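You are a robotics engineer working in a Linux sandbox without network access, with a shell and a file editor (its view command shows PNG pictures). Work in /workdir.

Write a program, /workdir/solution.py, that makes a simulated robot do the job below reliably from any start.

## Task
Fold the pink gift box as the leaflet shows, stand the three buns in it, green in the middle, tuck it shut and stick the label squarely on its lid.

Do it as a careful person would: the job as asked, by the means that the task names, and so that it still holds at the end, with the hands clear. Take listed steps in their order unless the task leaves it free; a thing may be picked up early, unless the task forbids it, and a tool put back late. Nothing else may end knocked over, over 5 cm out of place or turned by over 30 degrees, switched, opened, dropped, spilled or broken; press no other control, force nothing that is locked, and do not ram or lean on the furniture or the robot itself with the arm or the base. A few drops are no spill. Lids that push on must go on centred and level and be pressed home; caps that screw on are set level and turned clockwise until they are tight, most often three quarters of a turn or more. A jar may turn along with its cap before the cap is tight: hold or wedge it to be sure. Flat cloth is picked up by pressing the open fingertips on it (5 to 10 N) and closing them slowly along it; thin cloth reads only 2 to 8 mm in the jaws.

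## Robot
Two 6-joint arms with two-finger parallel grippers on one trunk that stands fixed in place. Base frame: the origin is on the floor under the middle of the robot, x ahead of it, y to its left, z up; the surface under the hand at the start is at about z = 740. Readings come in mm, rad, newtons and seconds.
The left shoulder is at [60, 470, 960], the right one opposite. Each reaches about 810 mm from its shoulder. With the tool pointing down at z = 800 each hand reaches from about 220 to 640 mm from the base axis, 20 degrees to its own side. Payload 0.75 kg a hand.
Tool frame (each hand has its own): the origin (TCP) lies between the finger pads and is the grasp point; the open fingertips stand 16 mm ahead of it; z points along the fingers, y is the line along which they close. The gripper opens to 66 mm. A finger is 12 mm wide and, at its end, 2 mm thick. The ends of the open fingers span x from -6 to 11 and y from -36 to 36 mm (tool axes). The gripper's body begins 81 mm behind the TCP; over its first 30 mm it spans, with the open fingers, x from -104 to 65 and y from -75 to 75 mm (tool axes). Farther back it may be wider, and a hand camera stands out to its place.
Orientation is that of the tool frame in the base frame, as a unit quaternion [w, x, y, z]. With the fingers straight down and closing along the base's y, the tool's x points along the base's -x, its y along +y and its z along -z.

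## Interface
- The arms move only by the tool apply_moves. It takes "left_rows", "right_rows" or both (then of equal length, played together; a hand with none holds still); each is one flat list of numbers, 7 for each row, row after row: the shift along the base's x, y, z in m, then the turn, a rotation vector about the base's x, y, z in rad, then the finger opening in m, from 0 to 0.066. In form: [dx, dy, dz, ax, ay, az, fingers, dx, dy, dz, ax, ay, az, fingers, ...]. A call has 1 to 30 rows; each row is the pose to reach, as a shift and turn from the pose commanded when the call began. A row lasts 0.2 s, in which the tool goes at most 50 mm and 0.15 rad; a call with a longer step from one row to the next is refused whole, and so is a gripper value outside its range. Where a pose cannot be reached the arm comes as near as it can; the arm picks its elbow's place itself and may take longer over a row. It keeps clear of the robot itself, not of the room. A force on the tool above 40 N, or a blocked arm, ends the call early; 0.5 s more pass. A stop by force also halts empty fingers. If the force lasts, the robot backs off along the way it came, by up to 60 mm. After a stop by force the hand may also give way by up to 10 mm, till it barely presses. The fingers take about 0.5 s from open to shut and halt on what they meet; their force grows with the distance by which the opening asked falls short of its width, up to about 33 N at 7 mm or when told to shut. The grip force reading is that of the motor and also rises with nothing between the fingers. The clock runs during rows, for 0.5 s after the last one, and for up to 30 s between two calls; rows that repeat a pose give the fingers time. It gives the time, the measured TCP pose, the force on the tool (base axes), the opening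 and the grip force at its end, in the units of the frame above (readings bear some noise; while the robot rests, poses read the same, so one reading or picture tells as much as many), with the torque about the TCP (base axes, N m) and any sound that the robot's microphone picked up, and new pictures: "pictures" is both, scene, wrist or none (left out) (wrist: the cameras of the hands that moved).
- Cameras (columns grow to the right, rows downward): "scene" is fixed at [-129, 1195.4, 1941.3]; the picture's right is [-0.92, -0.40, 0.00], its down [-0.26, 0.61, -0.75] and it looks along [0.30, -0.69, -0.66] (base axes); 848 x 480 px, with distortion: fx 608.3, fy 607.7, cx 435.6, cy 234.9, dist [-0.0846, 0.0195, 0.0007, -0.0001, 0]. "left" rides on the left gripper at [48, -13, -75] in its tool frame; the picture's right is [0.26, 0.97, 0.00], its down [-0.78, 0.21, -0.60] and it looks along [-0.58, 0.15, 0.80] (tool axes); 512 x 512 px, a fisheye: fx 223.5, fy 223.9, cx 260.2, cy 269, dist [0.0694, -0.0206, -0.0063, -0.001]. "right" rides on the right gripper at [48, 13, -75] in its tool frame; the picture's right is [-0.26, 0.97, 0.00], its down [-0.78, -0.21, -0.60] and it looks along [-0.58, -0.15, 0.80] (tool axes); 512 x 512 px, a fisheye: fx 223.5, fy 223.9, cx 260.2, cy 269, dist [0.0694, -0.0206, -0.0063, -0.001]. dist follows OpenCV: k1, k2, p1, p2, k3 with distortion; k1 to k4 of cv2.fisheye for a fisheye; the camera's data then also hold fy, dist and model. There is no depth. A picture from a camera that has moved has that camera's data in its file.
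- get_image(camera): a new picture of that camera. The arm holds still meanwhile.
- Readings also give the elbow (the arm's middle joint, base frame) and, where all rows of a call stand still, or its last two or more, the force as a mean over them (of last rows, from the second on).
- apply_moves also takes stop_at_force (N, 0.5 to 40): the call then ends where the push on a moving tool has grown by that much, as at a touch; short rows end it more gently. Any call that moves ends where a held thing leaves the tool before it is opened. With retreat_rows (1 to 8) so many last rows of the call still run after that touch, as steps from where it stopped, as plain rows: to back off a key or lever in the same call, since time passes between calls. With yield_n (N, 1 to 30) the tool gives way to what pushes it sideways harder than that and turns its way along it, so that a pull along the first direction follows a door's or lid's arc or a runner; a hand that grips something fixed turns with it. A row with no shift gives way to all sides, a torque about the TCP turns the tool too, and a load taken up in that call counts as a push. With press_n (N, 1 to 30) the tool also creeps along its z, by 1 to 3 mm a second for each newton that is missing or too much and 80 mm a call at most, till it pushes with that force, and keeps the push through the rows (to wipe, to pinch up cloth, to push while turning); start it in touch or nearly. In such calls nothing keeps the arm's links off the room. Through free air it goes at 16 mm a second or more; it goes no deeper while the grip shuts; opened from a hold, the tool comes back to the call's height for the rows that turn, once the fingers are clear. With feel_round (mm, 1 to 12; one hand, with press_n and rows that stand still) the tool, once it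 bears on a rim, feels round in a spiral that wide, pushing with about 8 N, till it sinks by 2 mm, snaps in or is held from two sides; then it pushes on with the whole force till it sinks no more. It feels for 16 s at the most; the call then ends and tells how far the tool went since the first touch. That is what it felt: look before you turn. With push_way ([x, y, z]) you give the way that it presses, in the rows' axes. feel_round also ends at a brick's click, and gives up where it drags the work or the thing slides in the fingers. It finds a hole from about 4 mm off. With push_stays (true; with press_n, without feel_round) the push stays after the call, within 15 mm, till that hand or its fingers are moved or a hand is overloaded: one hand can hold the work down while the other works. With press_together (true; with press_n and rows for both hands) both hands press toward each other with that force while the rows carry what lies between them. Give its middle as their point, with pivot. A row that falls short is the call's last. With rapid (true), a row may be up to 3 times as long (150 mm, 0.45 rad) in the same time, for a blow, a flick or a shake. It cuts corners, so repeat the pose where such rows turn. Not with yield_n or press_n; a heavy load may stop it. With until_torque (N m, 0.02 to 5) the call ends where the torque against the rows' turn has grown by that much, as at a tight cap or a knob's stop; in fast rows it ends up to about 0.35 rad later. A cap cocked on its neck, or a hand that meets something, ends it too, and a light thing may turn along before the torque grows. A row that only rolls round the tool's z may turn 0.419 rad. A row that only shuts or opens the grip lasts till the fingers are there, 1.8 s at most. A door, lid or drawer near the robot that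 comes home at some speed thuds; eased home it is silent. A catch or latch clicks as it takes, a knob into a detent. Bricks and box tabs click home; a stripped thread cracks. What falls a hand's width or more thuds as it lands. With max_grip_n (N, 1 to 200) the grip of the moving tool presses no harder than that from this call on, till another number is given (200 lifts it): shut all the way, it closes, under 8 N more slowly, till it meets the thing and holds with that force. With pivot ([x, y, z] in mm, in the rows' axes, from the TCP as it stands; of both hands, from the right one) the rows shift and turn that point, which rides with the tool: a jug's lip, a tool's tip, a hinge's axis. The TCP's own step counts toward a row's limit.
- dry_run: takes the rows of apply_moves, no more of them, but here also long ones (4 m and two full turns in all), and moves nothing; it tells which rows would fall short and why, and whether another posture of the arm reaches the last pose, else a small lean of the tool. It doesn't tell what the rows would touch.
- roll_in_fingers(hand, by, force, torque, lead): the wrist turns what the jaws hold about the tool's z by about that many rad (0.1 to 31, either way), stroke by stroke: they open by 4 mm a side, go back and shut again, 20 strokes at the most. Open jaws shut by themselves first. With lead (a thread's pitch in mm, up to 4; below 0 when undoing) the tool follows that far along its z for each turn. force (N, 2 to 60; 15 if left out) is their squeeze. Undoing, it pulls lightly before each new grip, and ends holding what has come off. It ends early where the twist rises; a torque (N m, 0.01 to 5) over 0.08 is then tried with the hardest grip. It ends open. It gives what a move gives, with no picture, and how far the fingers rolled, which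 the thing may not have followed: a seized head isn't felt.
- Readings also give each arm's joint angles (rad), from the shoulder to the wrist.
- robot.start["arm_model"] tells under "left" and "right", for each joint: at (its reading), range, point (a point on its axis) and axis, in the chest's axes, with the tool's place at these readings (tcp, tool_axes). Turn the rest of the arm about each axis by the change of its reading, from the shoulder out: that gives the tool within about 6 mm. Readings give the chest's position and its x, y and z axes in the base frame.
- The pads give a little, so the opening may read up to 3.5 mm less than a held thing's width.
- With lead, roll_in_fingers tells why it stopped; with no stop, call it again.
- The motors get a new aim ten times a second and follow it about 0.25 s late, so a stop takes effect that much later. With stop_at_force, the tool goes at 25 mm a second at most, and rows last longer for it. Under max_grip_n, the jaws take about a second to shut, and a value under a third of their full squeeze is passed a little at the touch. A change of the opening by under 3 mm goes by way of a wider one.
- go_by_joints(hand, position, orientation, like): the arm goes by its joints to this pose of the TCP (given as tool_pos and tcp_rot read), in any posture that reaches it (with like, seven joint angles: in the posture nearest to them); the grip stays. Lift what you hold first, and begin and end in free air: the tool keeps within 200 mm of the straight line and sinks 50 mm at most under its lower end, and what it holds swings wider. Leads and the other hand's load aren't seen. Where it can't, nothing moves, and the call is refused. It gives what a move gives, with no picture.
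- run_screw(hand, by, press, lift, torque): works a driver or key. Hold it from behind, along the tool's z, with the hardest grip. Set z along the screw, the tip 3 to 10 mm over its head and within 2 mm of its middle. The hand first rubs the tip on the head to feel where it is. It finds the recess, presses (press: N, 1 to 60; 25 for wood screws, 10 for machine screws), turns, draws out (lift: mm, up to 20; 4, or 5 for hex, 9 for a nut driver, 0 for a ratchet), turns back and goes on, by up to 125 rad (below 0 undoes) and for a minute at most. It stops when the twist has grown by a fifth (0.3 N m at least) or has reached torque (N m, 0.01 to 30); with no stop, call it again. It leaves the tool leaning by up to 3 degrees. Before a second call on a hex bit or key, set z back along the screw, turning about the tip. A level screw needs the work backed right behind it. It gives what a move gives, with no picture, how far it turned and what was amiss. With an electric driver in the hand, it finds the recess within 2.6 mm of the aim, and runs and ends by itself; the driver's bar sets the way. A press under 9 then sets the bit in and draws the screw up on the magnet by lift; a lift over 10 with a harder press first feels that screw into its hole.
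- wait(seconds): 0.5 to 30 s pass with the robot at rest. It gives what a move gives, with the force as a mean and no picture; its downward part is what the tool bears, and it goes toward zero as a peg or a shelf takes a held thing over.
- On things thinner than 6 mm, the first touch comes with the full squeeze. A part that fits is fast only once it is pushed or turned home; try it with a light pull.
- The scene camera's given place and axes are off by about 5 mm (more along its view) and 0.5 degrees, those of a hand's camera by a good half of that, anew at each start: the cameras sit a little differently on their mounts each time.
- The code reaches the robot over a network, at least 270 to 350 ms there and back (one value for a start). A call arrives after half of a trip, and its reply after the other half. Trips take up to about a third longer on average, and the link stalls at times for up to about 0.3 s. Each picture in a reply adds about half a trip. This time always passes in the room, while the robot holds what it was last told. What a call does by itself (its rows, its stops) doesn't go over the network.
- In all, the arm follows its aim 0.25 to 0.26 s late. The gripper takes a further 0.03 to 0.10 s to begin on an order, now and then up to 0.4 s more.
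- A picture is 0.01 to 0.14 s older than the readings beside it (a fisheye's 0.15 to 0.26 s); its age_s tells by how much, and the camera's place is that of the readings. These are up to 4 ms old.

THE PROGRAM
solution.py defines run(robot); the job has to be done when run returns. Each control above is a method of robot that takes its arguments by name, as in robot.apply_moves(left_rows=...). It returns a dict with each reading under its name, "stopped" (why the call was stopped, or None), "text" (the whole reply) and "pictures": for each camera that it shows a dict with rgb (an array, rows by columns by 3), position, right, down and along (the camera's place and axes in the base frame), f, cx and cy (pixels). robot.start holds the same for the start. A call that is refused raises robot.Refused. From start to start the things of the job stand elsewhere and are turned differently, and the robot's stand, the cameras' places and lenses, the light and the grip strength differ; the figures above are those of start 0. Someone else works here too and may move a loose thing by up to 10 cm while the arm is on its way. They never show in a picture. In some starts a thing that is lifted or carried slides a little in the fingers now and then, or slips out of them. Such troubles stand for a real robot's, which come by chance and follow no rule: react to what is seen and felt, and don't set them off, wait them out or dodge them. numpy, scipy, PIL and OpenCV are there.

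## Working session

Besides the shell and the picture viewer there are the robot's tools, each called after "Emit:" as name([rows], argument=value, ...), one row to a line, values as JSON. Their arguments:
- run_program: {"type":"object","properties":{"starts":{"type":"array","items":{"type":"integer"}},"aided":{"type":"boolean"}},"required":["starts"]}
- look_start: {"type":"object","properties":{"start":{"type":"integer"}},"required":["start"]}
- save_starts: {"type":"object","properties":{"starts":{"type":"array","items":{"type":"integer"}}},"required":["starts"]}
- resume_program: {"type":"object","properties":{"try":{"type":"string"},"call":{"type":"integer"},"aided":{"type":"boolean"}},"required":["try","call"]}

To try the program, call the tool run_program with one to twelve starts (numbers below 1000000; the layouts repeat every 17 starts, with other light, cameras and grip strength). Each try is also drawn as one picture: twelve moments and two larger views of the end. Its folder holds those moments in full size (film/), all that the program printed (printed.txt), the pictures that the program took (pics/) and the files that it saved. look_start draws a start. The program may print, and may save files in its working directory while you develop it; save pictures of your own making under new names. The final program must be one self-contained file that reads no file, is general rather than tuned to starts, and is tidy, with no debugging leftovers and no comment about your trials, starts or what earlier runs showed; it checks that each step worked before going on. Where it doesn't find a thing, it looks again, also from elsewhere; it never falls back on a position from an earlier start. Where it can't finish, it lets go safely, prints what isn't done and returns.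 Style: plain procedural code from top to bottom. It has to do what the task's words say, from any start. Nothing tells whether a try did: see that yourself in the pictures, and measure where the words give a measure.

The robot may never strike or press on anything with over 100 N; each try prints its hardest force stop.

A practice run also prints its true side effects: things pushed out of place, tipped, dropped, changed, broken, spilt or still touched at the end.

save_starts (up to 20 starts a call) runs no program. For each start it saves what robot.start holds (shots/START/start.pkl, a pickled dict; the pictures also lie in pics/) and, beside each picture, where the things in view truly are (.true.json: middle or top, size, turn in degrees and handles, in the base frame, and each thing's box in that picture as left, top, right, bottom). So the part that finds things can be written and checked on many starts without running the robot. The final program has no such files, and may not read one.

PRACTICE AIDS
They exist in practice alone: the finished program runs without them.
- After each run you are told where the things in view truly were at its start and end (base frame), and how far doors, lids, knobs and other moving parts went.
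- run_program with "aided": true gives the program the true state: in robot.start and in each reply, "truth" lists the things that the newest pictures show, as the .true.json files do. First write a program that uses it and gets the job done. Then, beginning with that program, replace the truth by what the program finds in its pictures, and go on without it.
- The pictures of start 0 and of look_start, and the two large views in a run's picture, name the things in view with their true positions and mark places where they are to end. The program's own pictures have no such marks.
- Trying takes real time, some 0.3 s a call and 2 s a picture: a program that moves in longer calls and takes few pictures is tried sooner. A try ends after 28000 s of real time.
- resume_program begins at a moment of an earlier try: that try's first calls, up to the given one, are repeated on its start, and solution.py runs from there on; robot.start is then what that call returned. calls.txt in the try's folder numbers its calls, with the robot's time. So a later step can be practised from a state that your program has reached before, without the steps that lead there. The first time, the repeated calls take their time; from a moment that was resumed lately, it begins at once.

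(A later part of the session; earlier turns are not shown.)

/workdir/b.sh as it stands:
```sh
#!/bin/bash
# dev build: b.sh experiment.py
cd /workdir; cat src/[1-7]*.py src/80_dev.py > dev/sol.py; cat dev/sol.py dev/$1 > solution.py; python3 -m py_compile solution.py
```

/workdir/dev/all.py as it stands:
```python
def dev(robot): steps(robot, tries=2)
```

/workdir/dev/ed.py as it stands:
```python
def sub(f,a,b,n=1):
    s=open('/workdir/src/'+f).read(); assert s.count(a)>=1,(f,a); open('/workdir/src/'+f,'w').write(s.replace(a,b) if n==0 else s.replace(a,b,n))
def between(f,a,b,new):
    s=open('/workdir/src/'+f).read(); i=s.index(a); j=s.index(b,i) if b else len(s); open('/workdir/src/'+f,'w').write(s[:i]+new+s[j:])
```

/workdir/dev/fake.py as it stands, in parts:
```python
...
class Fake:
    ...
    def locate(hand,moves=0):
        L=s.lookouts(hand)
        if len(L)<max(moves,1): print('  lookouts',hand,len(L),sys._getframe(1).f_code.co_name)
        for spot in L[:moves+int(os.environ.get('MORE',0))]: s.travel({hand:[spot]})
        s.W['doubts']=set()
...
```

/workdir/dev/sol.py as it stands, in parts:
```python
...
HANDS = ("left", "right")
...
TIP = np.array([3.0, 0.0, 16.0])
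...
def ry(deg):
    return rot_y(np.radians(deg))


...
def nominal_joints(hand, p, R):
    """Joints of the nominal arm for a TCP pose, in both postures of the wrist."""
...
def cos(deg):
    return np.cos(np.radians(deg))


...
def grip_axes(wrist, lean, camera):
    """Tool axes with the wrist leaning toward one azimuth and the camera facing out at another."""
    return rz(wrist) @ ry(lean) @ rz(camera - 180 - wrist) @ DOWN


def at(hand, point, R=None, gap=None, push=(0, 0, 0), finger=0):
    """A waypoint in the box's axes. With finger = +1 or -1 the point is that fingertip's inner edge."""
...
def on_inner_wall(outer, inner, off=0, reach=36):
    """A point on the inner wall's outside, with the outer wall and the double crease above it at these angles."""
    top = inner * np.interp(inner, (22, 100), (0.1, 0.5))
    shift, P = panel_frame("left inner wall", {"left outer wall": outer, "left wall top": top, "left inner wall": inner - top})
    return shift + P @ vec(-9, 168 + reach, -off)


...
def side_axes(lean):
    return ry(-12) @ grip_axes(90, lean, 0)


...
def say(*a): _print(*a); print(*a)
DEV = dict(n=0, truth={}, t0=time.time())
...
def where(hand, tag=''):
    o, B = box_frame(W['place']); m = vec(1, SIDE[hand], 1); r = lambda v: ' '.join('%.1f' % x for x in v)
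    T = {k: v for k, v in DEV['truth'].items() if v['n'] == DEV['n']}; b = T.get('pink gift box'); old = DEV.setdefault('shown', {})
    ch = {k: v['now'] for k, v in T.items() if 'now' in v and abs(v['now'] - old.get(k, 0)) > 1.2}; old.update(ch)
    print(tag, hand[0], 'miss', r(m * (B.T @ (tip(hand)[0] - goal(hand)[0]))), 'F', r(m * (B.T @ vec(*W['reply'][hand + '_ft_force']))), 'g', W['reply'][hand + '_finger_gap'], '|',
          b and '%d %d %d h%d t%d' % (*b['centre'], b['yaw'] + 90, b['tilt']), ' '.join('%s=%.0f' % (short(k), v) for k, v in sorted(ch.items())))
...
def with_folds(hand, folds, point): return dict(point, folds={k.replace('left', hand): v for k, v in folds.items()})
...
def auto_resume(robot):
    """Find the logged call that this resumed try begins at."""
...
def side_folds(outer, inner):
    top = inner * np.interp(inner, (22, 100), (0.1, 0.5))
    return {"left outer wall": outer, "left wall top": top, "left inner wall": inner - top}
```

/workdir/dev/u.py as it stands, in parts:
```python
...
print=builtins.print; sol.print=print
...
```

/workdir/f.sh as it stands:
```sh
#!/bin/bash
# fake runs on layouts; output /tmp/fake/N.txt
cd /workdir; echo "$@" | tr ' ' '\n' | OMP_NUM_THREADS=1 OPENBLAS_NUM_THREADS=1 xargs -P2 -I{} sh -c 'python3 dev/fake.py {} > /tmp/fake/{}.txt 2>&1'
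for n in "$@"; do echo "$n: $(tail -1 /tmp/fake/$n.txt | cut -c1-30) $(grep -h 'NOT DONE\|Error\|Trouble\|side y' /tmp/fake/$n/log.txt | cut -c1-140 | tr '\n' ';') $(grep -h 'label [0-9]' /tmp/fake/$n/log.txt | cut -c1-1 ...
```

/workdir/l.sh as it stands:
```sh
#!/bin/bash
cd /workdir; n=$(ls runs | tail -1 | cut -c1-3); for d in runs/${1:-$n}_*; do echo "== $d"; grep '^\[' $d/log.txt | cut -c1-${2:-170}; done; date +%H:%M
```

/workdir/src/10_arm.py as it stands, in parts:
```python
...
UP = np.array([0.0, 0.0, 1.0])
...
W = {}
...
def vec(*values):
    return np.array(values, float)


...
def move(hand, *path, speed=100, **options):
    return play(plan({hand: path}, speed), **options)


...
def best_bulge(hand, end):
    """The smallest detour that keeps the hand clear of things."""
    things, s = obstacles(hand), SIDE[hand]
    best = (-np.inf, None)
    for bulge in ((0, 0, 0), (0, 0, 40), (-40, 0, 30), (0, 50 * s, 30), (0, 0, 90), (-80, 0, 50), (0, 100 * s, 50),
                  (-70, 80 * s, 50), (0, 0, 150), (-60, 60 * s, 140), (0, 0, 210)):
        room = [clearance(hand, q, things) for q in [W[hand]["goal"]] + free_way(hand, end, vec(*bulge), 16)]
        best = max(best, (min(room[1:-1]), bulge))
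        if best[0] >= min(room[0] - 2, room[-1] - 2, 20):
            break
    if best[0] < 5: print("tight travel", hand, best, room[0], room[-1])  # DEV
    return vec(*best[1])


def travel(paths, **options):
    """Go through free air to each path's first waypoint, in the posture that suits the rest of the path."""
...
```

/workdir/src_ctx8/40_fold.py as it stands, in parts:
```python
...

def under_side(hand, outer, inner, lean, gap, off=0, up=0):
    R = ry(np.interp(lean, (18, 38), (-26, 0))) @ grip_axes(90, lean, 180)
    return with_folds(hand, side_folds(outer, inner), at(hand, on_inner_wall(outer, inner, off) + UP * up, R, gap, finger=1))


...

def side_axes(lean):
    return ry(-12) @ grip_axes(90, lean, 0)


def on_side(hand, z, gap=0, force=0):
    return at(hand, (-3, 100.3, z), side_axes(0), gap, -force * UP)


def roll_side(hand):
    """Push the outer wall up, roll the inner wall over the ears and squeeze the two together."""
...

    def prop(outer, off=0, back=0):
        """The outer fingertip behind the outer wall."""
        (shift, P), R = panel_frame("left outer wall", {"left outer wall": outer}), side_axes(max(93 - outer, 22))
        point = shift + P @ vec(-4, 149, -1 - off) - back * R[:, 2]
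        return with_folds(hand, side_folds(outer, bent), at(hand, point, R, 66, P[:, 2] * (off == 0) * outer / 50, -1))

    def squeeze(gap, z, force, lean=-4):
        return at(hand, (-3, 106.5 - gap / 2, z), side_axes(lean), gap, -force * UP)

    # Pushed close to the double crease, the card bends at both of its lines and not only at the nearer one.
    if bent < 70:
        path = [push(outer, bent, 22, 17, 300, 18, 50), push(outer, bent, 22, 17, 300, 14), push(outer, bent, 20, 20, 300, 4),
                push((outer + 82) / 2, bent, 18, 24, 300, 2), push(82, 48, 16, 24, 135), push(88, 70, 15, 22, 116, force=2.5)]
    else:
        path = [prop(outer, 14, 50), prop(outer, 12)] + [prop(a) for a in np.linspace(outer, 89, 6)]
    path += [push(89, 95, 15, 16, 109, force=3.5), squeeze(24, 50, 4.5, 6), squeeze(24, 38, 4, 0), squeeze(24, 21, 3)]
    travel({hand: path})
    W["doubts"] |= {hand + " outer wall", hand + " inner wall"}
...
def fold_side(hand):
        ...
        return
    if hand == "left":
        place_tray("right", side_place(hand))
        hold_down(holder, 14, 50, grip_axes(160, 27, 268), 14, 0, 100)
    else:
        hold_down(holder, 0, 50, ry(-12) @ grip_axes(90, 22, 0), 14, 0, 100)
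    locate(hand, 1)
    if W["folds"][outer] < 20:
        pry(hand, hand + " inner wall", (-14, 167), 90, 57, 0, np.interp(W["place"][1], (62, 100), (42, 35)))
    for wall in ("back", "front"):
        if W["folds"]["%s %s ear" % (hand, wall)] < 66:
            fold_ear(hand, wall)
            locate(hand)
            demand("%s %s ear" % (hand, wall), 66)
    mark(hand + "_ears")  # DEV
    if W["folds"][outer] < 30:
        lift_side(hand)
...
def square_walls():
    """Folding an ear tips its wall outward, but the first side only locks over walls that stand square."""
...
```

```bash
cd /workdir && cat src_ctx8/1*.py src/[2-7]*.py src/80_dev.py dev/all.py > solution.py; ./f.sh 14; grep "travel" /tmp/fake/14.txt | cut -c1-170; grep tight /tmp/fake/14/log.txt | cut -c1-100;  ./b.sh all.py; ./f.sh 14;  grep tight /tmp/fake/14/log.txt | cut -c1-100; grep -v travel /tmp/fake/14.txt | sed -n '/box_bun/,$p' | cut -c1-150
```

```text
14: fake ok 307 calls 852 s [326.  [9] side y [372.  45.   0.]; [281] label 52 
  16 flip_wrist:6<travel:17 8 rows: l q4 21 (7)
  63 flip_wrist:6<travel:17 16 rows: l LLW 2 (5 f-)
  87 travel:18<fold_ear:13 26 rows: r RLW 2 (9 rail)
  106 flip_wrist:6<travel:17 9 rows: hands 12 (3 rail/cam)
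  131 flip_wrist:6<travel:17 27 rows: r q4 21 (26)
  141 travel:18<fold_ear:13 26 rows: l LLW -4 (5 rail)
  168 flip_wrist:6<travel:17 6 rows: r q4 22 (5)
  188 travel:18<stand_bun:2 2 rows: l TF -2 (0 cam)
  203 travel:18<stand_bun:2 2 rows: l TF -2 (0 cam)
[86] tight travel right (np.float64(-3.2293034178011837), (-40, 0, 30)) -1.8013175873669667 38.17693
[140] tight travel left (np.float64(-0.42803350126172646), (0, 50, 30)) 0.5293997987425065 41.211498
[187] tight travel left (np.float64(-1.8532212631580407), (0, 0, 0)) -1.8532212631580407 -1.85322126
[202] tight travel left (np.float64(-1.8532212631581118), (0, 0, 0)) -1.8532212631581118 -1.85322126
[223] tight travel left (np.float64(2.535187658780295), (0, 0, 0)) 2.535187658780295 2.5351876587802
14: fake ok 274 calls 854 s [326.  [9] side y [372.  45.   0.]; [249] label 52 
[80] tight travel right (np.float64(-3.2293034178011837), (-40, 0, 30)) -1.8013175873669667 38.17693
[128] tight travel left (np.float64(-0.4280335012617549), (0, 50, 30)) 0.5293997987425065 41.2114982
[170] tight travel left (np.float64(-1.8532212631580407), (0, 0, 0)) -1.8532212631580407 -1.85322126
[185] tight travel left (np.float64(-1.8532212631581118), (0, 0, 0)) -1.8532212631581118 -1.85322126
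[206] tight travel left (np.float64(2.535187658780295), (0, 0, 0)) 2.535187658780295 2.5351876587802
  170 box_bun:10<box_buns:18 11 rows: l TF -2 (10 cam)
  172 stand_bun:7<stand_bun:0 2 rows: l TF -2 (0 cam); l L 3 (1 cam)
  173 stand_bun:11<stand_bun:0 1 rows: l L 3 (0 cam); l TF -1 (0 cam)
  174 stand_bun:12<stand_bun:0 9 rows: l TF -2 (0 cam)
  185 box_bun:10<box_buns:18 8 rows: l TF -2 (7 cam)
  187 stand_bun:7<stand_bun:0 2 rows: l TF -2 (0 cam); l L 3 (1 cam)
  188 stand_bun:11<stand_bun:0 1 rows: l L 3 (0 cam); l TF -1 (0 cam)
  189 stand_bun:12<stand_bun:0 9 rows: l TF -2 (0 cam)
  193 spread_buns:3<spread_buns:1 6 rows: l TF -2 (5 cam)
  194 spread_buns:6<spread_buns:1 7 rows: l TF -2 (3 cam); l bun -2 (6 f-)
  195 spread_buns:7<spread_buns:1 6 rows: l TF -2 (0 cam)
  208 stand_bun:7<stand_bun:0 6 rows: l TF -2 (4 cam); l L 3 (5 cam)
  209 stand_bun:11<stand_bun:0 1 rows: l L 3 (0 cam); l TF -1 (0 cam)
  210 stand_bun:12<stand_bun:0 9 rows: l TF -2 (0 cam)
  218 bend_flap:3<fold_lid:6 5 rows: r TF -4 (4 f-)
  219 bend_flap:5<fold_lid:6 23 rows: r TF -4 (0 f-)
  220 bend_flap:7<fold_lid:6 17 rows: r TF -3 (0 f-)
  222 bend_wings:3<fold_lid:10 5 rows: l LLW -3 (4 f+); r RLW -3 (4 f-)
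  223 bend_wings:5<fold_lid:10 23 rows: l LLW -3 (0 f+); r RLW -3 (0 f-)
  229 crease_wings:5<fold_lid:15 18 rows: l L -2 (17 f+); r L -2 (17 f-); l TF 1 (17 f+); r TF 1 (17 f-)
  231 crease_wings:9<fold_lid:15 11 rows: l L -2 (0 f+); l LLW -2 (0 f+); r L -2 (0 f-); r RLW -2 (0 f-)
  237 tuck_flap:12<shut_lid:2 3 rows: hands 17 (0 rail/f-); l BW -0 (2 f+); l L 1 (2 f+)
  238 tuck_flap:15<shut_lid:2 17 rows: l BW 1 (0 f+); l L 2 (0 f+); hands 18 (2 rail/f-)
  239 curl:1<tuck_flap:17 8 rows: l BW 1 (0 f+); l L 2 (0 f+)
  240 curl:1<tuck_flap:23 5 rows: l BW 1 (0 f+); l L 2 (0 f+)
  241 tuck_flap:25<shut_lid:2 6 rows: l BW 1 (1 f+); l L 2 (1 f+)
  242 press_lid:2<shut_lid:3 3 rows: l BW 1 (0 f+); l L 2 (0 f+)
  244 press_lid:5<shut_lid:3 12 rows: l BW 1 (0 f+); l L 2 (1 f+)
  251 pick_label:11<stick_label:2 28 rows: r q4 21 (27)
  257 lay_label:23<stick_label:6 16 rows: r plate 10 (15 rail)
  258 lay_label:24<stick_label:6 5 rows: hands 16 (4 eye/rail); l L 2 (4 f+)
  259 lay_label:26<stick_label:6 4 rows: hands 17 (0 eye/rail); l L -3 (1 f+)
  260 lay_label:27<stick_label:6 13 rows: hands 18 (0 eye/rail); r plate 12 (3 rail)
  262 lay_label:30<stick_label:6 3 rows: l L -3 (0 f+)
  265 press_label:6<stick_label:7 62 rows: r L -3 (44 f-)
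fake ok 274 calls 854 s [326.   0.  15.]
```

```bash
cd /workdir && sed -i 's/free_way(hand, end, vec(\*bulge), 16)/free_way(hand, end, vec(*bulge), 36)/' src/10_arm.py && ./b.sh all.py; ./f.sh 14; grep "travel" /tmp/fake/14.txt | cut -c1-170; echo 066_start18 > dev/from.txt; cat > dev/e37.py <<'E'
def roll2(hand, steps_):
    outer = W["folds"][hand + " outer wall"]
    bent = W["folds"][hand + " wall top"] + W["folds"][hand + " inner wall"]
    def push(outer, inner, reach, lean, y, off=1, up=0, force=0, drag=0):
        inner = max(inner, bent)
        point = on_inner_wall(outer, inner, off, reach) + vec(5, 0, up)
        gap = min((y - point[1]) / cos(lean), 66)
        return at(hand, point, side_axes(lean), gap, (0, -force * cos(inner) - drag, -force), 1)
    def squeeze(gap, z, force, lean=-4):
        return at(hand, (-3, 106.5 - gap / 2, z), side_axes(lean), gap, -force * UP)
    path = steps_(push, squeeze, outer, bent)
    travel({hand: path})
    for k, p in enumerate(path[1:]):
        move(hand, p, speed=50); DEV['shown'] = {k: v for k, v in DEV.get('shown', {}).items() if 'right' not in k or 'ear' in k or 'wing' in k}; where(hand, 'w%d' % (k + 1))
def old(push, squeeze, outer, bent):
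    return [push(outer, bent, 22, 17, 300, 18, 50), push(outer, bent, 22, 17, 300, 14), push(outer, bent, 20, 20, 300, 4),
                push((outer + 82) / 2, bent, 18, 24, 300, 2), push(82, 48, 16, 24, 135), push(88, 70, 15, 22, 116, force=2.5),
                push(89, 95, 15, 16, 109, force=3.5), squeeze(24, 50, 4.5, 6), squeeze(24, 38, 4, 0), squeeze(24, 21, 3)]
E
cat > dev/e37b.py <<'E'
def dev(robot):
    auto_resume(robot)
    roll2('right', old)
E
cat dev/e37.py dev/e37b.py > dev/e37x.py; ./b.sh e37x.py
```

```text
14: fake ok 274 calls 854 s [326.  [9] side y [372.  45.   0.]; [249] label 52 
  96 travel:15<grip_back_wall:1 35 rows: hands 10 (4 rail/cam)
  171 travel:15<stand_bun:2 2 rows: l TF -2 (0 cam)
  186 travel:15<stand_bun:2 2 rows: l TF -2 (0 cam)
```

Emit:
resume_program(try="066_start18", call=159, aided=true)

```text
start 18: the program ran to its end; ended at 469 s after 11 calls; force stops 0; side effects: gift box back is still touched; gift box left back ear is still touched; gift box right side is still touched; gift box right inner is still touched; picture: runs/068_start18/film.png
truly, at the start (base frame, mm): pink gift box middle [357.0, -48.0, 741.0], turned -89.0 degrees; purple cased bun middle [260.0, 358.0, 759.0], turned -86.0 degrees; green cased bun middle [447.0, 227.0, 759.0], turned -66.0 degrees; purple cased bun middle [426.0, 346.0, 759.0], turned 41.0 degrees; order label middle [495.0, -322.0, 815.0], turned -100.0 degrees; pink gift box front wall middle [277.0, -50.0, 741.0], turned to 0.0 degrees (shut 90.0, open 0.0); pink gift box right outer wall middle [360.0, -181.0, 741.0], turned to -0.0 degrees (shut 90.0, open 0.0); pink gift box back wall middle [438.0, -46.0, 741.0], turned to -0.0 degrees (shut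 90.0, open 0.0); pink gift box right front ear middle [281.0, -173.0, 741.0], turned to -0.0 degrees (shut 90.0, open 0.0); pink gift box right back ear middle [439.0, -169.0, 741.0], turned to 0.0 degrees (shut 90.0, open 0.0); pink gift box right wall top middle [361.0, -213.0, 741.0], turned to -0.0 degrees (shut 90.0, open 0.0); pink gift box right inner wall middle [362.0, -245.0, 741.0], turned to -0.0 degrees (shut 90.0, open 0.0); pink gift box left outer wall middle [354.0, 84.0, 741.0], turned to -0.0 degrees (shut 90.0, open 0.0); pink gift box left front ear middle [275.0, 72.0, 741.0], turned to -0.0 degrees (shut 90.0, open 0.0); pink gift box lid middle [516.0, -44.0, 741.0], turned to -0.0 degrees (shut 90.0, open 0.0); pink gift box left back ear middle [433.0, 76.0, 741.0], turned to 0.0 degrees (shut 90.0, open 0.0)
truly, at the end (base frame, mm): pink gift box middle [374.0, 43.0, 741.0], turned -90.0 degrees; purple cased bun middle [260.0, 358.0, 759.0], turned -86.0 degrees; green cased bun middle [356.0, 326.0, 759.0], turned -57.0 degrees; purple cased bun middle [427.0, 388.0, 759.0], turned 40.0 degrees; order label middle [495.0, -322.0, 815.0], turned -100.0 degrees; pink gift box right inner wall middle [374.0, -46.0, 780.0], turned to 135.8 degrees (shut 90.0, open 0.0); pink gift box right outer wall middle [373.0, -60.0, 771.0], turned to 90.4 degrees (shut 90.0, open 0.0); pink gift box right wall top middle [373.0, -58.0, 803.0], turned to 21.4 degrees (shut 90.0, open 0.0); pink gift box left back ear middle [426.0, 165.0, 769.0], turned to 1.2 degrees (shut 90.0, open 0.0); pink gift box left lid wing middle [428.0, 156.0, 850.0], turned to -1.1 degrees (shut 90.0, open 0.0); pink gift box left outer wall middle [374.0, 176.0, 742.0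], turned to 0.5 degrees (shut 90.0, open 0.0); pink gift box right lid wing middle [427.0, -70.0, 850.0], turned to 0.7 degrees (shut 90.0, open 0.0); pink gift box left wall top middle [374.0, 208.0, 742.0], turned to -0.0 degrees (shut 90.0, open 0.0); pink gift box front wall middle [321.0, 43.0, 770.0], turned to 87.3 degrees (shut 90.0, open 0.0); pink gift box back wall middle [426.0, 43.0, 771.0], turned to 89.1 degrees (shut 90.0, open 0.0); pink gift box lid middle [427.0, 43.0, 849.0], turned to -0.3 degrees (shut 90.0, open 0.0)
truly, parts that move: pink gift box front wall turns from 90 (shut) to 0 (open) degrees: 0 at the start, 0 to 149.2 on the way, 87.3 at the end; pink gift box right outer wall turns from 90 (shut) to 0 (open) degrees: -0 at the start, -0.6 to 91 on the way, 90.4 at the end; pink gift box back wall turns from 90 (shut) to 0 (open) degrees: -0 at the start, -0.1 to 143.4 on the way, 89.1 at the end; pink gift box right front ear turns from 90 (shut) to 0 (open) degrees: -0 at the start, -30.5 to 144.1 on the way, 90 at the end; pink gift box right back ear turns from 90 (shut) to 0 (open) degrees: 0 at the start, -3.5 to 133.3 on the way, 90.1 at the end; pink gift box right wall top turns from 90 (shut) to 0 (open) degrees: -0 at the start, -0 to 21.4 on the way, 21.4 at the end; pink gift box right inner wall turns from 90 (shut) to 0 (open) degrees: -0 at the start, -0 to 136.2 on the way, 135.8 at the end; pink gift box left outer wall turns from 90 (shut) to 0 (open) degrees: -0 at the start, -0 to 1.5 on the way, 0.5 at the end
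```

```bash
cd /workdir && ./l.sh "" 150
```

```text
== runs/068_start18
[158] resumed 066_start18 158
[161] w1 r miss 0.5 -0.1 1.0 F 0.7 -0.8 1.4 g 65.9 | 374 43 742 h0 t0 BW=89 FW=88 RFE=85 RIW=38 ROW=45 RWT=5
[162] w2 r miss -0.2 1.8 -0.3 F -0.1 0.2 2.0 g 65.9 | 374 43 742 h0 t0 RBE=85 RIW=38 ROW=47 RWT=5
[163] w3 r miss 0.0 1.5 -0.4 F -2.9 4.0 2.0 g 65.9 | 374 43 742 h0 t0 RBE=87 RFE=86 RIW=39 ROW=64 RWT=5
[164] w4 r miss -0.3 2.1 -0.7 F -2.6 4.3 0.7 g 35.1 | 374 43 742 h0 t0 RBE=89 RFE=88 RIW=40 ROW=82 RWT=6
[165] w5 r miss 0.1 0.5 -0.1 F -1.4 3.3 4.9 g 28.5 | 374 43 741 h0 t0 RIW=55 ROW=90 RWT=10
[166] w6 r miss -0.1 2.2 -1.1 F -2.8 4.5 6.0 g 25.0 | 374 43 741 h0 t0 RBE=90 RFE=90 RIW=85 ROW=90 RWT=19
[167] w7 r miss -1.4 1.0 -1.2 F -1.8 3.0 5.9 g 24.2 | 374 43 741 h0 t0 RFE=89 RIW=117 ROW=85 RWT=16
[168] w8 r miss -2.9 0.1 -1.9 F -2.1 4.3 2.2 g 24.2 | 374 43 741 h0 t0 RIW=136 ROW=90 RWT=16
[169] w9 r miss -2.6 -2.3 2.2 F -2.8 3.7 6.2 g 24.2 | 374 43 741 h0 t0 RFE=90 RIW=136 ROW=90 RWT=21
[169] real 305
08:55
```

```bash
cd /workdir && cat > dev/e37b.py <<'E'
def new(push, squeeze, outer, bent):
    return [push(outer, bent, 22, 17, 300, 18, 50), push(outer, bent, 20, 17, 300, 14), push(outer, bent, 17, 20, 300, 4),
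                push((outer + 82) / 2, bent, 15, 24, 300, 2), push(82, 48, 13, 24, 135), push(90, 60, 12, 22, 122, force=2.5, drag=2),
                push(90, 80, 12, 19, 117, force=4, drag=2.5),
                push(89, 100, 13, 16, 110, force=4, drag=1.5), squeeze(24, 50, 4.5, 6), squeeze(24, 38, 4, 0), squeeze(24, 21, 3)]
def dev(robot):
    auto_resume(robot)
    roll2('right', new)
E
cat dev/e37.py dev/e37b.py > dev/e37x.py; ./b.sh e37x.py
```

```text
(no output)
```

Emit:
resume_program(try="066_start18", call=159, aided=true)

```text
start 18: the program ran to its end; ended at 471 s after 12 calls; force stops 0; side effects: gift box back is still touched; gift box left back ear is still touched; gift box right side is still touched; gift box right inner is still touched; picture: runs/069_start18/film.png
truly, at the start (base frame, mm): pink gift box middle [357.0, -48.0, 741.0], turned -89.0 degrees; purple cased bun middle [260.0, 358.0, 759.0], turned -86.0 degrees; green cased bun middle [447.0, 227.0, 759.0], turned -66.0 degrees; purple cased bun middle [426.0, 346.0, 759.0], turned 41.0 degrees; order label middle [495.0, -322.0, 815.0], turned -100.0 degrees; pink gift box front wall middle [277.0, -50.0, 741.0], turned to 0.0 degrees (shut 90.0, open 0.0); pink gift box right outer wall middle [360.0, -181.0, 741.0], turned to -0.0 degrees (shut 90.0, open 0.0); pink gift box back wall middle [438.0, -46.0, 741.0], turned to -0.0 degrees (shut 90.0, open 0.0); pink gift box right front ear middle [281.0, -173.0, 741.0], turned to -0.0 degrees (shut 90.0, open 0.0); pink gift box right back ear middle [439.0, -169.0, 741.0], turned to 0.0 degrees (shut 90.0, open 0.0); pink gift box right wall top middle [361.0, -213.0, 741.0], turned to -0.0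 degrees (shut 90.0, open 0.0); pink gift box right inner wall middle [362.0, -245.0, 741.0], turned to -0.0 degrees (shut 90.0, open 0.0); pink gift box left outer wall middle [354.0, 84.0, 741.0], turned to -0.0 degrees (shut 90.0, open 0.0); pink gift box left front ear middle [275.0, 72.0, 741.0], turned to -0.0 degrees (shut 90.0, open 0.0); pink gift box lid middle [516.0, -44.0, 741.0], turned to -0.0 degrees (shut 90.0, open 0.0); pink gift box left back ear middle [433.0, 76.0, 741.0], turned to 0.0 degrees (shut 90.0, open 0.0)
truly, at the end (base frame, mm): pink gift box middle [372.0, 44.0, 741.0], turned -91.0 degrees; purple cased bun middle [260.0, 358.0, 759.0], turned -86.0 degrees; green cased bun middle [356.0, 326.0, 759.0], turned -57.0 degrees; purple cased bun middle [427.0, 388.0, 759.0], turned 40.0 degrees; order label middle [495.0, -322.0, 815.0], turned -100.0 degrees; pink gift box right inner wall middle [371.0, -46.0, 780.0], turned to 135.5 degrees (shut 90.0, open 0.0); pink gift box right outer wall middle [371.0, -59.0, 771.0], turned to 90.4 degrees (shut 90.0, open 0.0); pink gift box right front ear middle [340.0, -56.0, 770.0], turned to 90.0 degrees (shut 90.0, open 0.0); pink gift box right wall top middle [371.0, -58.0, 803.0], turned to 21.8 degrees (shut 90.0, open 0.0); pink gift box left back ear middle [425.0, 165.0, 769.0], turned to 2.7 degrees (shut 90.0, open 0.0); pink gift box right back ear middle [400.0, -56.0, 769.0], turned to 90.0 degrees (shut 90.0, open 0.0); pink gift box left lid wing middle [428.0, 156.0, 850.0], turned to -1.1 degrees (shut 90.0, open 0.0); pink gift box left outer wall middle [375.0, 176.0, 742.0], turned to 0.5 degrees (shut 90.0, open 0.0); pink gift box right lid wing middle [424.0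, -70.0, 850.0], turned to 0.7 degrees (shut 90.0, open 0.0); pink gift box left wall top middle [375.0, 209.0, 742.0], turned to -0.0 degrees (shut 90.0, open 0.0); pink gift box front wall middle [320.0, 45.0, 770.0], turned to 87.2 degrees (shut 90.0, open 0.0)
truly, parts that move: pink gift box front wall turns from 90 (shut) to 0 (open) degrees: 0 at the start, 0 to 87.2 on the way, 87.2 at the end; pink gift box right outer wall turns from 90 (shut) to 0 (open) degrees: -0 at the start, -0 to 90.5 on the way, 90.4 at the end; pink gift box back wall turns from 90 (shut) to 0 (open) degrees: -0 at the start, -0 to 89.1 on the way, 89 at the end; pink gift box right front ear turns from 90 (shut) to 0 (open) degrees: -0 at the start, -0 to 90.2 on the way, 90 at the end; pink gift box right back ear turns from 90 (shut) to 0 (open) degrees: 0 at the start, 0 to 90.1 on the way, 90 at the end; pink gift box right wall top turns from 90 (shut) to 0 (open) degrees: -0 at the start, -0 to 23 on the way, 21.8 at the end; pink gift box right inner wall turns from 90 (shut) to 0 (open) degrees: -0 at the start, -0 to 135.6 on the way, 135.5 at the end; pink gift box left outer wall turns from 90 (shut) to 0 (open) degrees: -0 at the start, -0 to 0.5 on the way, 0.5 at the end
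```

```bash
cd /workdir && ./l.sh "" 150
```

```text
== runs/069_start18
[158] resumed 066_start18 158
[161] w1 r miss 0.7 -0.2 0.7 F 1.1 -1.0 1.3 g 65.9 | 374 43 742 h0 t0 BW=89 FW=88 RFE=85 RIW=38 ROW=45 RWT=5
[162] w2 r miss 0.6 0.5 0.3 F -0.6 -0.8 2.3 g 65.9 | 374 43 742 h0 t0 RBE=85 RIW=38 ROW=48 RWT=5
[163] w3 r miss 0.3 1.2 -0.3 F -3.0 2.6 0.9 g 65.9 | 374 43 742 h0 t0 RBE=87 RFE=86 RIW=38 ROW=64 RWT=5
[164] w4 r miss 0.1 1.9 -1.0 F -2.3 4.0 0.9 g 33.1 | 374 43 742 h0 t0 RBE=89 RFE=88 RIW=40 ROW=82 RWT=6
[165] w5 r miss -4.7 -2.9 -1.6 F -2.2 5.9 3.6 g 31.6 | 372 44 741 h-1 t0 LBE=2 RBE=90 RFE=90 RIW=55 ROW=90 RWT=12
[166] w6 r miss -4.9 -3.6 -1.4 F -2.6 6.5 5.3 g 29.6 | 372 44 741 h-1 t0 RIW=70 ROW=90 RWT=18
[167] w7 r miss -4.9 -1.5 -1.3 F -3.7 5.8 6.6 g 24.6 | 372 44 741 h-1 t0 RIW=86 ROW=90 RWT=23
[168] w8 r miss -4.4 -0.3 -2.1 F -1.9 2.8 3.9 g 21.8 | 372 44 741 h-1 t0 RIW=122 ROW=86 RWT=16
[169] w9 r miss -4.3 -0.9 -2.0 F -1.2 2.6 3.3 g 26.9 | 372 44 741 h-1 t0 RIW=132 ROW=89 RWT=17
[170] w10 r miss -2.6 -3.1 1.9 F -2.9 3.5 6.4 g 24.6 | 372 44 741 h-1 t0 RIW=136 ROW=90 RWT=22
[170] real 24
08:57
```

```bash
cd /workdir && python3 - <<'E'
import sys; sys.path.insert(0,'dev')
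from ed import *
f='40_fold.py'
between(f,'def under_side(','def side_axes(','''def under_side(hand, outer, inner, lean, gap, force=0, off=0, up=0):
    R = ry(np.interp(lean, (18, 38), (-26, 0))) @ grip_axes(90, lean, 180)
    point = on_inner_wall(outer, inner, off) + UP * up
    return with_folds(hand, side_folds(outer, inner), at(hand, point, R, gap, (0, -force, 0), 1))


def scoop_path(hand):
    under = [at(hand, (-9, y, z), grip_axes(90, 38, 180), 44, finger=1)
             for y, z in ((240, 50), (238, 10), (234, 4.5), (210, 4.5))]
    return under + [under_side(hand, *step) for step in (
        (10, 22, 42, 44), (25, 28, 46, 44), (45, 36, 40, 44), (62, 45, 30, 44), (78, 52, 20, 40), (90, 56, 14, 38, 1.2),
        (90, 72, 10, 34, 2))]


def lift_side(hand):
    """Scoop the side up with a finger under the pried inner wall."""
    path = scoop_path(hand)
    travel({hand: path})
    W["doubts"] |= {hand + " outer wall", hand + " inner wall"}
    move(hand, *path[1:], speed=60, hold=10)
    where(hand, "lifted")  # DEV
    move(hand, *[under_side(hand, *step, 44) for step in ((78, 58, 16), (62, 44, 24), (42, 28, 36))],
         under_side(hand, 42, 28, 36, 44, 0, 8, 45), speed=80)
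    W["folds"].update({hand + " outer wall": 50, hand + " wall top": 11, hand + " inner wall": 20})


''')
between(f,'''    def push(outer, inner, reach''','''    def prop(''','''    def push(outer, inner, reach, lean, y, off=1, up=0, force=(0, 0)):
        """One fingertip on the inner wall, pushing inward and down; the other as far out as y."""
        inner = max(inner, bent)
        point = on_inner_wall(outer, inner, off, reach) + vec(5, 0, up)
        gap = min((y - point[1]) / cos(lean), 66)
        return with_folds(hand, side_folds(outer, inner), at(hand, point, side_axes(lean), gap, -vec(0, *force), 1))

''')
between(f,'''    # Pushed close to the double''','''    travel({hand: path})
    W["doubts"] |= {hand + " outer wall", hand + " inner wall"}
    W["clicked"]''','''    # Dragged inward close to the double crease, the card bends at both of its lines and not only at the nearer one.
    if bent < 70:
        path = [push(outer, bent, 22, 26, 300, 18, 50), push(outer, bent, 20, 26, 300, 14), push(outer, bent, 18, 29, 300, 4),
                push((outer + 82) / 2, bent, 16, 28, 300, 2), push(82, 40, 14, 26, 140),
                push(90, 56, 13, 23, 124, force=(2.8, 2.5)), push(90, 78, 13, 20, 117, force=(3, 4))]
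    else:
        path = [prop(outer, 14, 50), prop(outer, 12)] + [prop(a) for a in np.linspace(outer, 89, 6)]
    path += [push(89, 98, 14, 16, 109, force=(0.8, 4)), squeeze(24, 50, 4.5, 6), squeeze(24, 38, 4, 0), squeeze(24, 21, 3)]
''')
sub(f,'''0, np.interp(W["place"][1], (62, 100), (42, 35)))''','0, 35)')
E
./b.sh all.py; ./f.sh 1 11; grep -h "lift_side\|roll_side" /tmp/fake/1.txt /tmp/fake/11.txt | cut -c1-200; cat > dev/e38.py <<'E'
def dev(robot):
    auto_resume(robot)
    lift_side('right'); locate('right'); square_walls(); roll_side('right'); say(W['clicked'])
E
./b.sh e38.py
```

```text
1: fake ok 261 calls 834 s [372.  [9] side y [372.  45.   0.];[113] Trouble: the right hand cannot work at [ 371. -152.  846.];[133] Trouble: the right hand cannot work at [ 371. -152.  846.];[154] Trouble: the right hand cannot work at [ 371. -152.  846.];[174] Trouble: the right hand cannot work at [ 371. -152.  846.];[194] Trouble: the right hand cannot work at [ 371. -152.  846.];[214] Trouble: the right hand cannot work at [ 371. -152.  846.];[234] Trouble: the right hand cannot work at [ 371. -152.  846.];[254] Trouble: the right hand cannot work at [ 371. -152.  846.];[254] NOT DONE right; 
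11: fake ok 270 calls 870 s [372.  [9] side y [372.  90.   0.];[123] Trouble: the right hand cannot work at [ 371. -107.  846.];[143] Trouble: the right hand cannot work at [ 371. -107.  846.];[163] Trouble: the right hand cannot work at [ 371. -107.  846.];[183] Trouble: the right hand cannot work at [ 371. -107.  846.];[203] Trouble: the right hand cannot work at [ 371. -107.  846.];[223] Trouble: the right hand cannot work at [ 371. -107.  846.];[243] Trouble: the right hand cannot work at [ 371. -107.  846.];[263] Trouble: the right hand cannot work at [ 371. -107.  846.];[263] NOT DONE right; 
  103 lift_side:5<fold_side:19 26 rows: r RIW -6 (9 f-)
  114 lift_side:5<fold_side:19 26 rows: r RIW -6 (9 f-)
```

```bash
cd /workdir/dev && python3 - <<'E'
from u import *
for h in HANDS: W[h]=dict(cal=np.zeros(18))
for y in (45,90):
  W['place']=vec(372,y,0)
  for tilt in (-12,-4,4):
    for pt,lean in (((-4,190,106),26),((-4,170,56),29),((-4,150,45),43),((-4,125,60),26),((-4,100,30),0)):
        w=at('right',pt,ry(tilt)@grip_axes(90,lean,0)); print(y,tilt,lean,[q[3:].round(2).tolist() for q in nominal_joints('right',w['p']-w['R']@TIP,w['R'])],end=' | ' if lean else '\n')
E
```

```text
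45 -12 26 [[0.52, 0.43, -2.91], [-2.62, -0.43, 0.23]] | 45 -12 29 [[0.93, 0.3, 2.97], [-2.21, -0.3, -0.17]] | 45 -12 43 [[1.79, 0.47, 2.07], [-1.35, -0.47, -1.07]] | 45 -12 26 [[0.48, 0.34, -2.77], [-2.66, -0.34, 0.37]] | 45 -12 0 [[-0.23, 0.88, -1.99], [2.91, -0.88, 1.15]]
45 -4 26 [[0.56, 0.61, -2.91], [-2.58, -0.61, 0.23]] | 45 -4 29 [[0.82, 0.48, 3.12], [-2.32, -0.48, -0.02]] | 45 -4 43 [[1.51, 0.55, 2.41], [-1.63, -0.55, -0.73]] | 45 -4 26 [[0.56, 0.52, -2.81], [-2.58, -0.52, 0.33]] | 45 -4 0 [[-0.07, 1.0, -2.14], [3.07, -1.0, 1.0]]
45 4 26 [[0.59, 0.78, -2.9], [-2.55, -0.78, 0.24]] | 45 4 29 [[0.77, 0.65, -3.08], [-2.37, -0.65, 0.06]] | 45 4 43 [[1.32, 0.66, 2.66], [-1.82, -0.66, -0.48]] | 45 4 26 [[0.61, 0.69, -2.82], [-2.53, -0.69, 0.32]] | 45 4 0 [[0.06, 1.13, -2.25], [-3.08, -1.13, 0.89]]
90 -12 26 [[0.41, 0.44, -2.71], [-2.74, -0.44, 0.43]] | 90 -12 29 [[0.72, 0.3, -3.02], [-2.42, -0.3, 0.12]] | 90 -12 43 [[1.75, 0.4, 2.2], [-1.39, -0.4, -0.94]] | 90 -12 26 [[0.33, 0.39, -2.55], [-2.81, -0.39, 0.59]] | 90 -12 0 [[-0.22, 1.0, -1.98], [2.92, -1.0, 1.16]]
90 -4 26 [[0.5, 0.62, -2.77], [-2.64, -0.62, 0.38]] | 90 -4 29 [[0.72, 0.48, -2.98], [-2.43, -0.48, 0.16]] | 90 -4 43 [[1.46, 0.5, 2.55], [-1.68, -0.5, -0.59]] | 90 -4 26 [[0.47, 0.56, -2.65], [-2.67, -0.56, 0.49]] | 90 -4 0 [[-0.07, 1.12, -2.11], [3.08, -1.12, 1.04]]
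90 4 26 [[0.56, 0.78, -2.78], [-2.59, -0.78, 0.36]] | 90 4 29 [[0.72, 0.65, -2.94], [-2.42, -0.65, 0.21]] | 90 4 43 [[1.29, 0.62, 2.79], [-1.85, -0.62, -0.35]] | 90 4 26 [[0.55, 0.72, -2.68], [-2.59, -0.72, 0.46]] | 90 4 0 [[0.06, 1.27, -2.2], [-3.08, -1.27, 0.94]]
```

```bash
cd /workdir && python3 - <<'E'
import sys; sys.path.insert(0,'dev')
from ed import *
f='40_fold.py'
between(f,'def side_axes(','def on_side(','''def side_axes(lean):
    """Tool axes astride a side wall; leaning far out, the hand is turned a little to spare the wrist."""
    spare = max(lean - 16, 0)
    return ry(spare / 2 - 12) @ grip_axes(90, lean, -1.4 * spare)


''')
between(f,'''    def prop(''','''    def squeeze(''','')
sub(f,'''        path = [prop(outer, 14, 50), prop(outer, 12)] + [prop(a) for a in np.linspace(outer, 89, 6)]
''','''        path = [push(outer, bent, 17, 22, 160, 10, 40), push(outer, bent, 16, 22, 160, 4)]
        path += [push(a, bent + 8, 13, 22, 110 + 62 * cos(a), force=(a / 32, a / 22)) for a in np.linspace(outer, 90, 6)]
''')
E
./b.sh all.py; cd dev; python3 - <<'E'
from u import *
for h in HANDS: W[h]=dict(cal=np.zeros(18))
for y in (45,90):
    W['place']=vec(372,y,0)
    for pt,lean in (((-4,190,106),26),((-4,170,56),29),((-4,150,55),22),((-4,125,60),26),((-4,100,30),0)):
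        w=at('right',pt,side_axes(lean)); print(y,lean,[q[3:].round(2).tolist() for q in nominal_joints('right',w['p']-w['R']@TIP,w['R'])][0],end=' | ' if lean else '\n')
E
cd ..; ./f.sh 1 11 | cut -c1-200; grep -h "lift_side\|roll_side" /tmp/fake/1.txt /tmp/fake/11.txt | cut -c1-200; ./b.sh e38.py
```

```text
45 26 [0.55, 0.54, 3.12] | 45 29 [0.83, 0.44, 2.78] | 45 22 [0.39, 0.42, -2.84] | 45 26 [0.54, 0.45, -3.05] | 45 0 [-0.23, 0.88, -1.99]
90 26 [0.47, 0.55, -3.0] | 90 29 [0.72, 0.45, 2.98] | 90 22 [0.28, 0.47, -2.67] | 90 26 [0.43, 0.49, -2.87] | 90 0 [-0.22, 1.0, -1.98]
1: fake ok 261 calls 834 s [372.  [9] side y [372.  45.   0.];[113] Trouble: the right hand cannot work at [ 378. -151.  847.];[133] Trouble: the right hand cannot work at [ 378. -151.  847.];[154] Tr
11: fake ok 270 calls 870 s [372.  [9] side y [372.  90.   0.];[123] Trouble: the right hand cannot work at [ 378. -106.  847.];[143] Trouble: the right hand cannot work at [ 378. -106.  847.];[163] T
  103 lift_side:5<fold_side:19 26 rows: r RIW -6 (9 f-)
  114 lift_side:5<fold_side:19 26 rows: r RIW -6 (9 f-)
```

```bash
cd /workdir && sed -i 's/lean, -1.4 \* spare/lean, 1.6 * spare/' src/40_fold.py; ./b.sh all.py; ./f.sh 1 11 | cut -c1-200; grep -h "lift_side\|roll_side" /tmp/fake/1.txt /tmp/fake/11.txt | cut -c1-200; ./b.sh e38.py
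```

```text
1: fake ok 287 calls 875 s [326.  [9] side y [372.  45.   0.]; [262] label 52 
11: fake ok 295 calls 891 s [326.  [9] side y [372.  90.   0.]; [270] label 28 
  103 lift_side:5<fold_side:19 26 rows: r RIW -6 (9 f-)
  116 roll_side:27<lock_side:4 27 rows: r RIW -3 (7 f-); r lim 12 (7); r ROW 2 (20 f+); r RWT 3 (20 f+); r RFE -3 (26 f+); r RBE 0 (26 f+)
  117 roll_side:30<lock_side:4 4 rows: r RFE -4 (3 f+); r RBE -0 (3 f+); r RIW -2 (3 rail)
  118 roll_side:31<lock_side:4 3 rows: r RFE -3 (0 f+); r RBE -1 (2 f+); r ROW 2 (2 f+); r RIW -8 (2 rail)
  119 roll_side:32<lock_side:4 2 rows: r RFE -5 (1 f+); r RBE -1 (1 f+); r ROW 2 (1 f+); r RIW -9 (1 rail)
  120 roll_side:37<lock_side:4 8 rows: r RFE -5 (0 f+); r RBE -1 (0 f+); r ROW -3 (3 f+); r RIW -9 (0 rail)
  151 lift_side:5<fold_side:19 26 rows: l LIW -6 (9 f+)
  155 roll_side:27<lock_side:4 27 rows: l LIW -3 (7 f+); l lim 12 (7); l LOW 2 (20 f-); l LWT 3 (20 f-); l LFE -3 (26 f-); l LBE 0 (26 f-); hands 14 (26 rail/eye)
  156 roll_side:30<lock_side:4 4 rows: hands 15 (0 rail/eye); l LFE -4 (3 f-); l LBE -0 (3 f-); l LIW -2 (3 rail); l LOW 2 (3 f-)
  157 roll_side:31<lock_side:4 3 rows: l LFE -3 (0 f-); l LBE -1 (2 f-); l LOW 2 (2 f-); l LIW -8 (2 rail)
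  158 roll_side:32<lock_side:4 2 rows: l LFE -5 (1 f-); l LBE -1 (1 f-); l LOW 2 (0 f-); l LIW -9 (1 rail)
  159 roll_side:37<lock_side:4 8 rows: l LFE -5 (0 f-); l LBE -1 (0 f-); l LOW -4 (3 f-); l LIW -9 (0 rail)
  114 lift_side:5<fold_side:19 26 rows: r RIW -6 (9 f-)
  126 roll_side:27<lock_side:4 27 rows: r RIW -3 (7 f-); r ROW 2 (20 f+); r RWT 3 (20 f+); r RFE -3 (26 f+); r RBE 0 (26 f+)
  127 roll_side:30<lock_side:4 4 rows: r RFE -4 (3 f+); r RBE -0 (3 f+); r RIW -2 (3 rail)
  128 roll_side:31<lock_side:4 3 rows: r RFE -3 (0 f+); r RBE -1 (2 f+); r ROW 2 (2 f+); r RIW -8 (2 rail)
  129 roll_side:32<lock_side:4 2 rows: r RFE -5 (1 f+); r RBE -1 (1 f+); r ROW 2 (1 f+); r RIW -9 (1 rail)
  130 roll_side:37<lock_side:4 8 rows: r RFE -5 (0 f+); r RBE -1 (1 f+); r ROW -3 (3 f+); r RIW -9 (3 rail)
  161 lift_side:5<fold_side:19 26 rows: l LIW -6 (9 f+)
  165 roll_side:27<lock_side:4 27 rows: l LIW -3 (7 f+); l lim 12 (7); l LOW 2 (20 f-); l LWT 3 (20 f-); l LFE -3 (26 f-); l LBE 0 (26 f-); hands 14 (26 rail/eye)
  166 roll_side:30<lock_side:4 4 rows: hands 15 (0 rail/eye); l LFE -4 (3 f-); l LBE -0 (3 f-); l LIW -2 (3 rail); l LOW 2 (3 f-)
  167 roll_side:31<lock_side:4 3 rows: l LFE -3 (0 f-); l LBE -1 (2 f-); l LOW 2 (2 f-); l LIW -8 (2 rail)
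  168 roll_side:32<lock_side:4 2 rows: l LFE -5 (1 f-); l LBE -1 (1 f-); l LOW 2 (0 f-); l LIW -9 (1 rail)
  169 roll_side:37<lock_side:4 8 rows: l LFE -5 (0 f-); l LBE -1 (0 f-); l LOW -4 (3 f-); l LIW -9 (0 rail)
```

Emit:
resume_program(try="066_start18", call=143, aided=true)

```text
start 18: the program ran to its end; ended at 473 s after 25 calls; force stops 0; side effects: gift box back is still touched; gift box left back ear is still touched; picture: runs/070_start18/film.png
truly, at the start (base frame, mm): pink gift box middle [357.0, -48.0, 741.0], turned -89.0 degrees; purple cased bun middle [260.0, 358.0, 759.0], turned -86.0 degrees; green cased bun middle [447.0, 227.0, 759.0], turned -66.0 degrees; purple cased bun middle [426.0, 346.0, 759.0], turned 41.0 degrees; order label middle [495.0, -322.0, 815.0], turned -100.0 degrees; pink gift box front wall middle [277.0, -50.0, 741.0], turned to 0.0 degrees (shut 90.0, open 0.0); pink gift box right outer wall middle [360.0, -181.0, 741.0], turned to -0.0 degrees (shut 90.0, open 0.0); pink gift box back wall middle [438.0, -46.0, 741.0], turned to -0.0 degrees (shut 90.0, open 0.0); pink gift box right front ear middle [281.0, -173.0, 741.0], turned to -0.0 degrees (shut 90.0, open 0.0); pink gift box right back ear middle [439.0, -169.0, 741.0], turned to 0.0 degrees (shut 90.0, open 0.0); pink gift box right wall top middle [361.0, -213.0, 741.0], turned to -0.0 degrees (shut 90.0, open 0.0); pink gift box right inner wall middle [362.0, -245.0, 741.0], turned to -0.0 degrees (shut 90.0, open 0.0); pink gift box left outer wall middle [354.0, 84.0, 741.0], turned to -0.0 degrees (shut 90.0, open 0.0); pink gift box left front ear middle [275.0, 72.0, 741.0], turned to -0.0 degrees (shut 90.0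, open 0.0); pink gift box lid middle [516.0, -44.0, 741.0], turned to -0.0 degrees (shut 90.0, open 0.0); pink gift box left back ear middle [433.0, 76.0, 741.0], turned to 0.0 degrees (shut 90.0, open 0.0)
truly, at the end (base frame, mm): pink gift box middle [374.0, 43.0, 742.0], turned -90.0 degrees; purple cased bun middle [260.0, 358.0, 759.0], turned -86.0 degrees; green cased bun middle [356.0, 326.0, 759.0], turned -57.0 degrees; purple cased bun middle [427.0, 388.0, 759.0], turned 40.0 degrees; order label middle [495.0, -322.0, 815.0], turned -100.0 degrees; pink gift box left back ear middle [425.0, 165.0, 769.0], turned to 0.2 degrees (shut 90.0, open 0.0); pink gift box right wall top middle [374.0, -58.0, 800.0], turned to 87.2 degrees (shut 90.0, open 0.0); pink gift box left lid wing middle [428.0, 156.0, 850.0], turned to -1.1 degrees (shut 90.0, open 0.0); pink gift box right lid wing middle [428.0, -70.0, 850.0], turned to 0.7 degrees (shut 90.0, open 0.0); pink gift box right inner wall middle [374.0, -54.0, 772.0], turned to 92.1 degrees (shut 90.0, open 0.0); pink gift box right outer wall middle [374.0, -61.0, 771.0], turned to 89.5 degrees (shut 90.0, open 0.0); pink gift box right front ear middle [344.0, -58.0, 770.0], turned to 89.4 degrees (shut 90.0, open 0.0); pink gift box right back ear middle [404.0, -57.0, 770.0], turned to 89.4 degrees (shut 90.0, open 0.0); pink gift box left outer wall middle [373.0, 175.0, 742.0], turned to 0.7 degrees (shut 90.0, open 0.0); pink gift box left wall top middle [373.0, 208.0, 742.0], turned to -0.0 degrees (shut 90.0, open 0.0); pink gift box back wall middle [426.0, 43.0, 771.0], turned to 88.6 degrees (shut 90.0, open 0.0)
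truly, parts that move: pink gift box front wall turns from 90 (shut) to 0 (open) degrees: 0 at the start, 0 to 149.2 on the way, 87.2 at the end; pink gift box right outer wall turns from 90 (shut) to 0 (open) degrees: -0 at the start, -0.6 to 93.2 on the way, 89.5 at the end; pink gift box back wall turns from 90 (shut) to 0 (open) degrees: -0 at the start, -0.1 to 143.4 on the way, 88.6 at the end; pink gift box right front ear turns from 90 (shut) to 0 (open) degrees: -0 at the start, -30.5 to 144.1 on the way, 89.4 at the end; pink gift box right back ear turns from 90 (shut) to 0 (open) degrees: 0 at the start, -3.5 to 133.3 on the way, 89.4 at the end; pink gift box right wall top turns from 90 (shut) to 0 (open) degrees: -0 at the start, -0 to 97.2 on the way, 87.2 at the end; pink gift box right inner wall turns from 90 (shut) to 0 (open) degrees: -0 at the start, -0 to 109.3 on the way, 92.1 at the end; pink gift box left outer wall turns from 90 (shut) to 0 (open) degrees: -0 at the start, -0 to 1.5 on the way, 0.7 at the end
True
```

```bash
cd /workdir && ./l.sh "" 150
```

```text
== runs/070_start18
[142] resumed 066_start18 142
[145] lifted r miss -1.4 -5.7 3.8 F -0.4 4.0 1.7 g 34.3 | 374 42 741 h0 t0 BW=70 FW=79 LFE=-14 RBE=99 RFE=107 RIW=45 ROW=93 RWT=23
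[147] see r 1 q0.77 [369  46   0] err [-1.3  1.3 -0.3] s1.0 FW=81/79~1 RFE=88/85~3 ROW=50/50~1 RIW=22/23~2
[154] deep l miss -0.7 -1.9 0.2 F -2.5 1.6 2.0 g 2.0 | 374 42 742 h0 t0 FW=88 LBE=1 RFE=85 RIW=23
[155] held l miss 0.1 -1.0 -0.1 F 3.8 -3.1 2.5 g 2.0 | 374 43 741 h0 t0 BW=88
[157] see r 1 q0.85 [370  46   1] err [-0.7  0.2  0.3] s0.8 BW=88/89~1
[159] deep r miss -2.3 -2.4 -1.4 F -2.2 1.7 2.2 g 24.6 | 373 44 741 h-1 t0 RBE=89 RFE=89 RIW=63 ROW=89 RWT=97
[160] apply_moves {'stopped': 'stopped in row 6 (right hand): the held thing left the tool; the commanded pose is now the measured one', 'stopped in r
[163] pinched r miss -1.4 -0.9 1.3 F -0.8 -2.0 19.2 g 8.6 | 373 43 742 h0 t0 FW=87 RIW=109 RWT=71
[166] apply_moves {'heard': 'click'}
[166] stroked r miss -4.9 2.4 -10.8 F 1.8 -5.2 10.4 g 9.0 | 371 40 742 h0 t0 LBE=-0 RIW=94 RWT=86
[167] True
[167] real 338
09:07
```

```bash
cd /workdir && ./b.sh all.py
```

```text
(no output)
```

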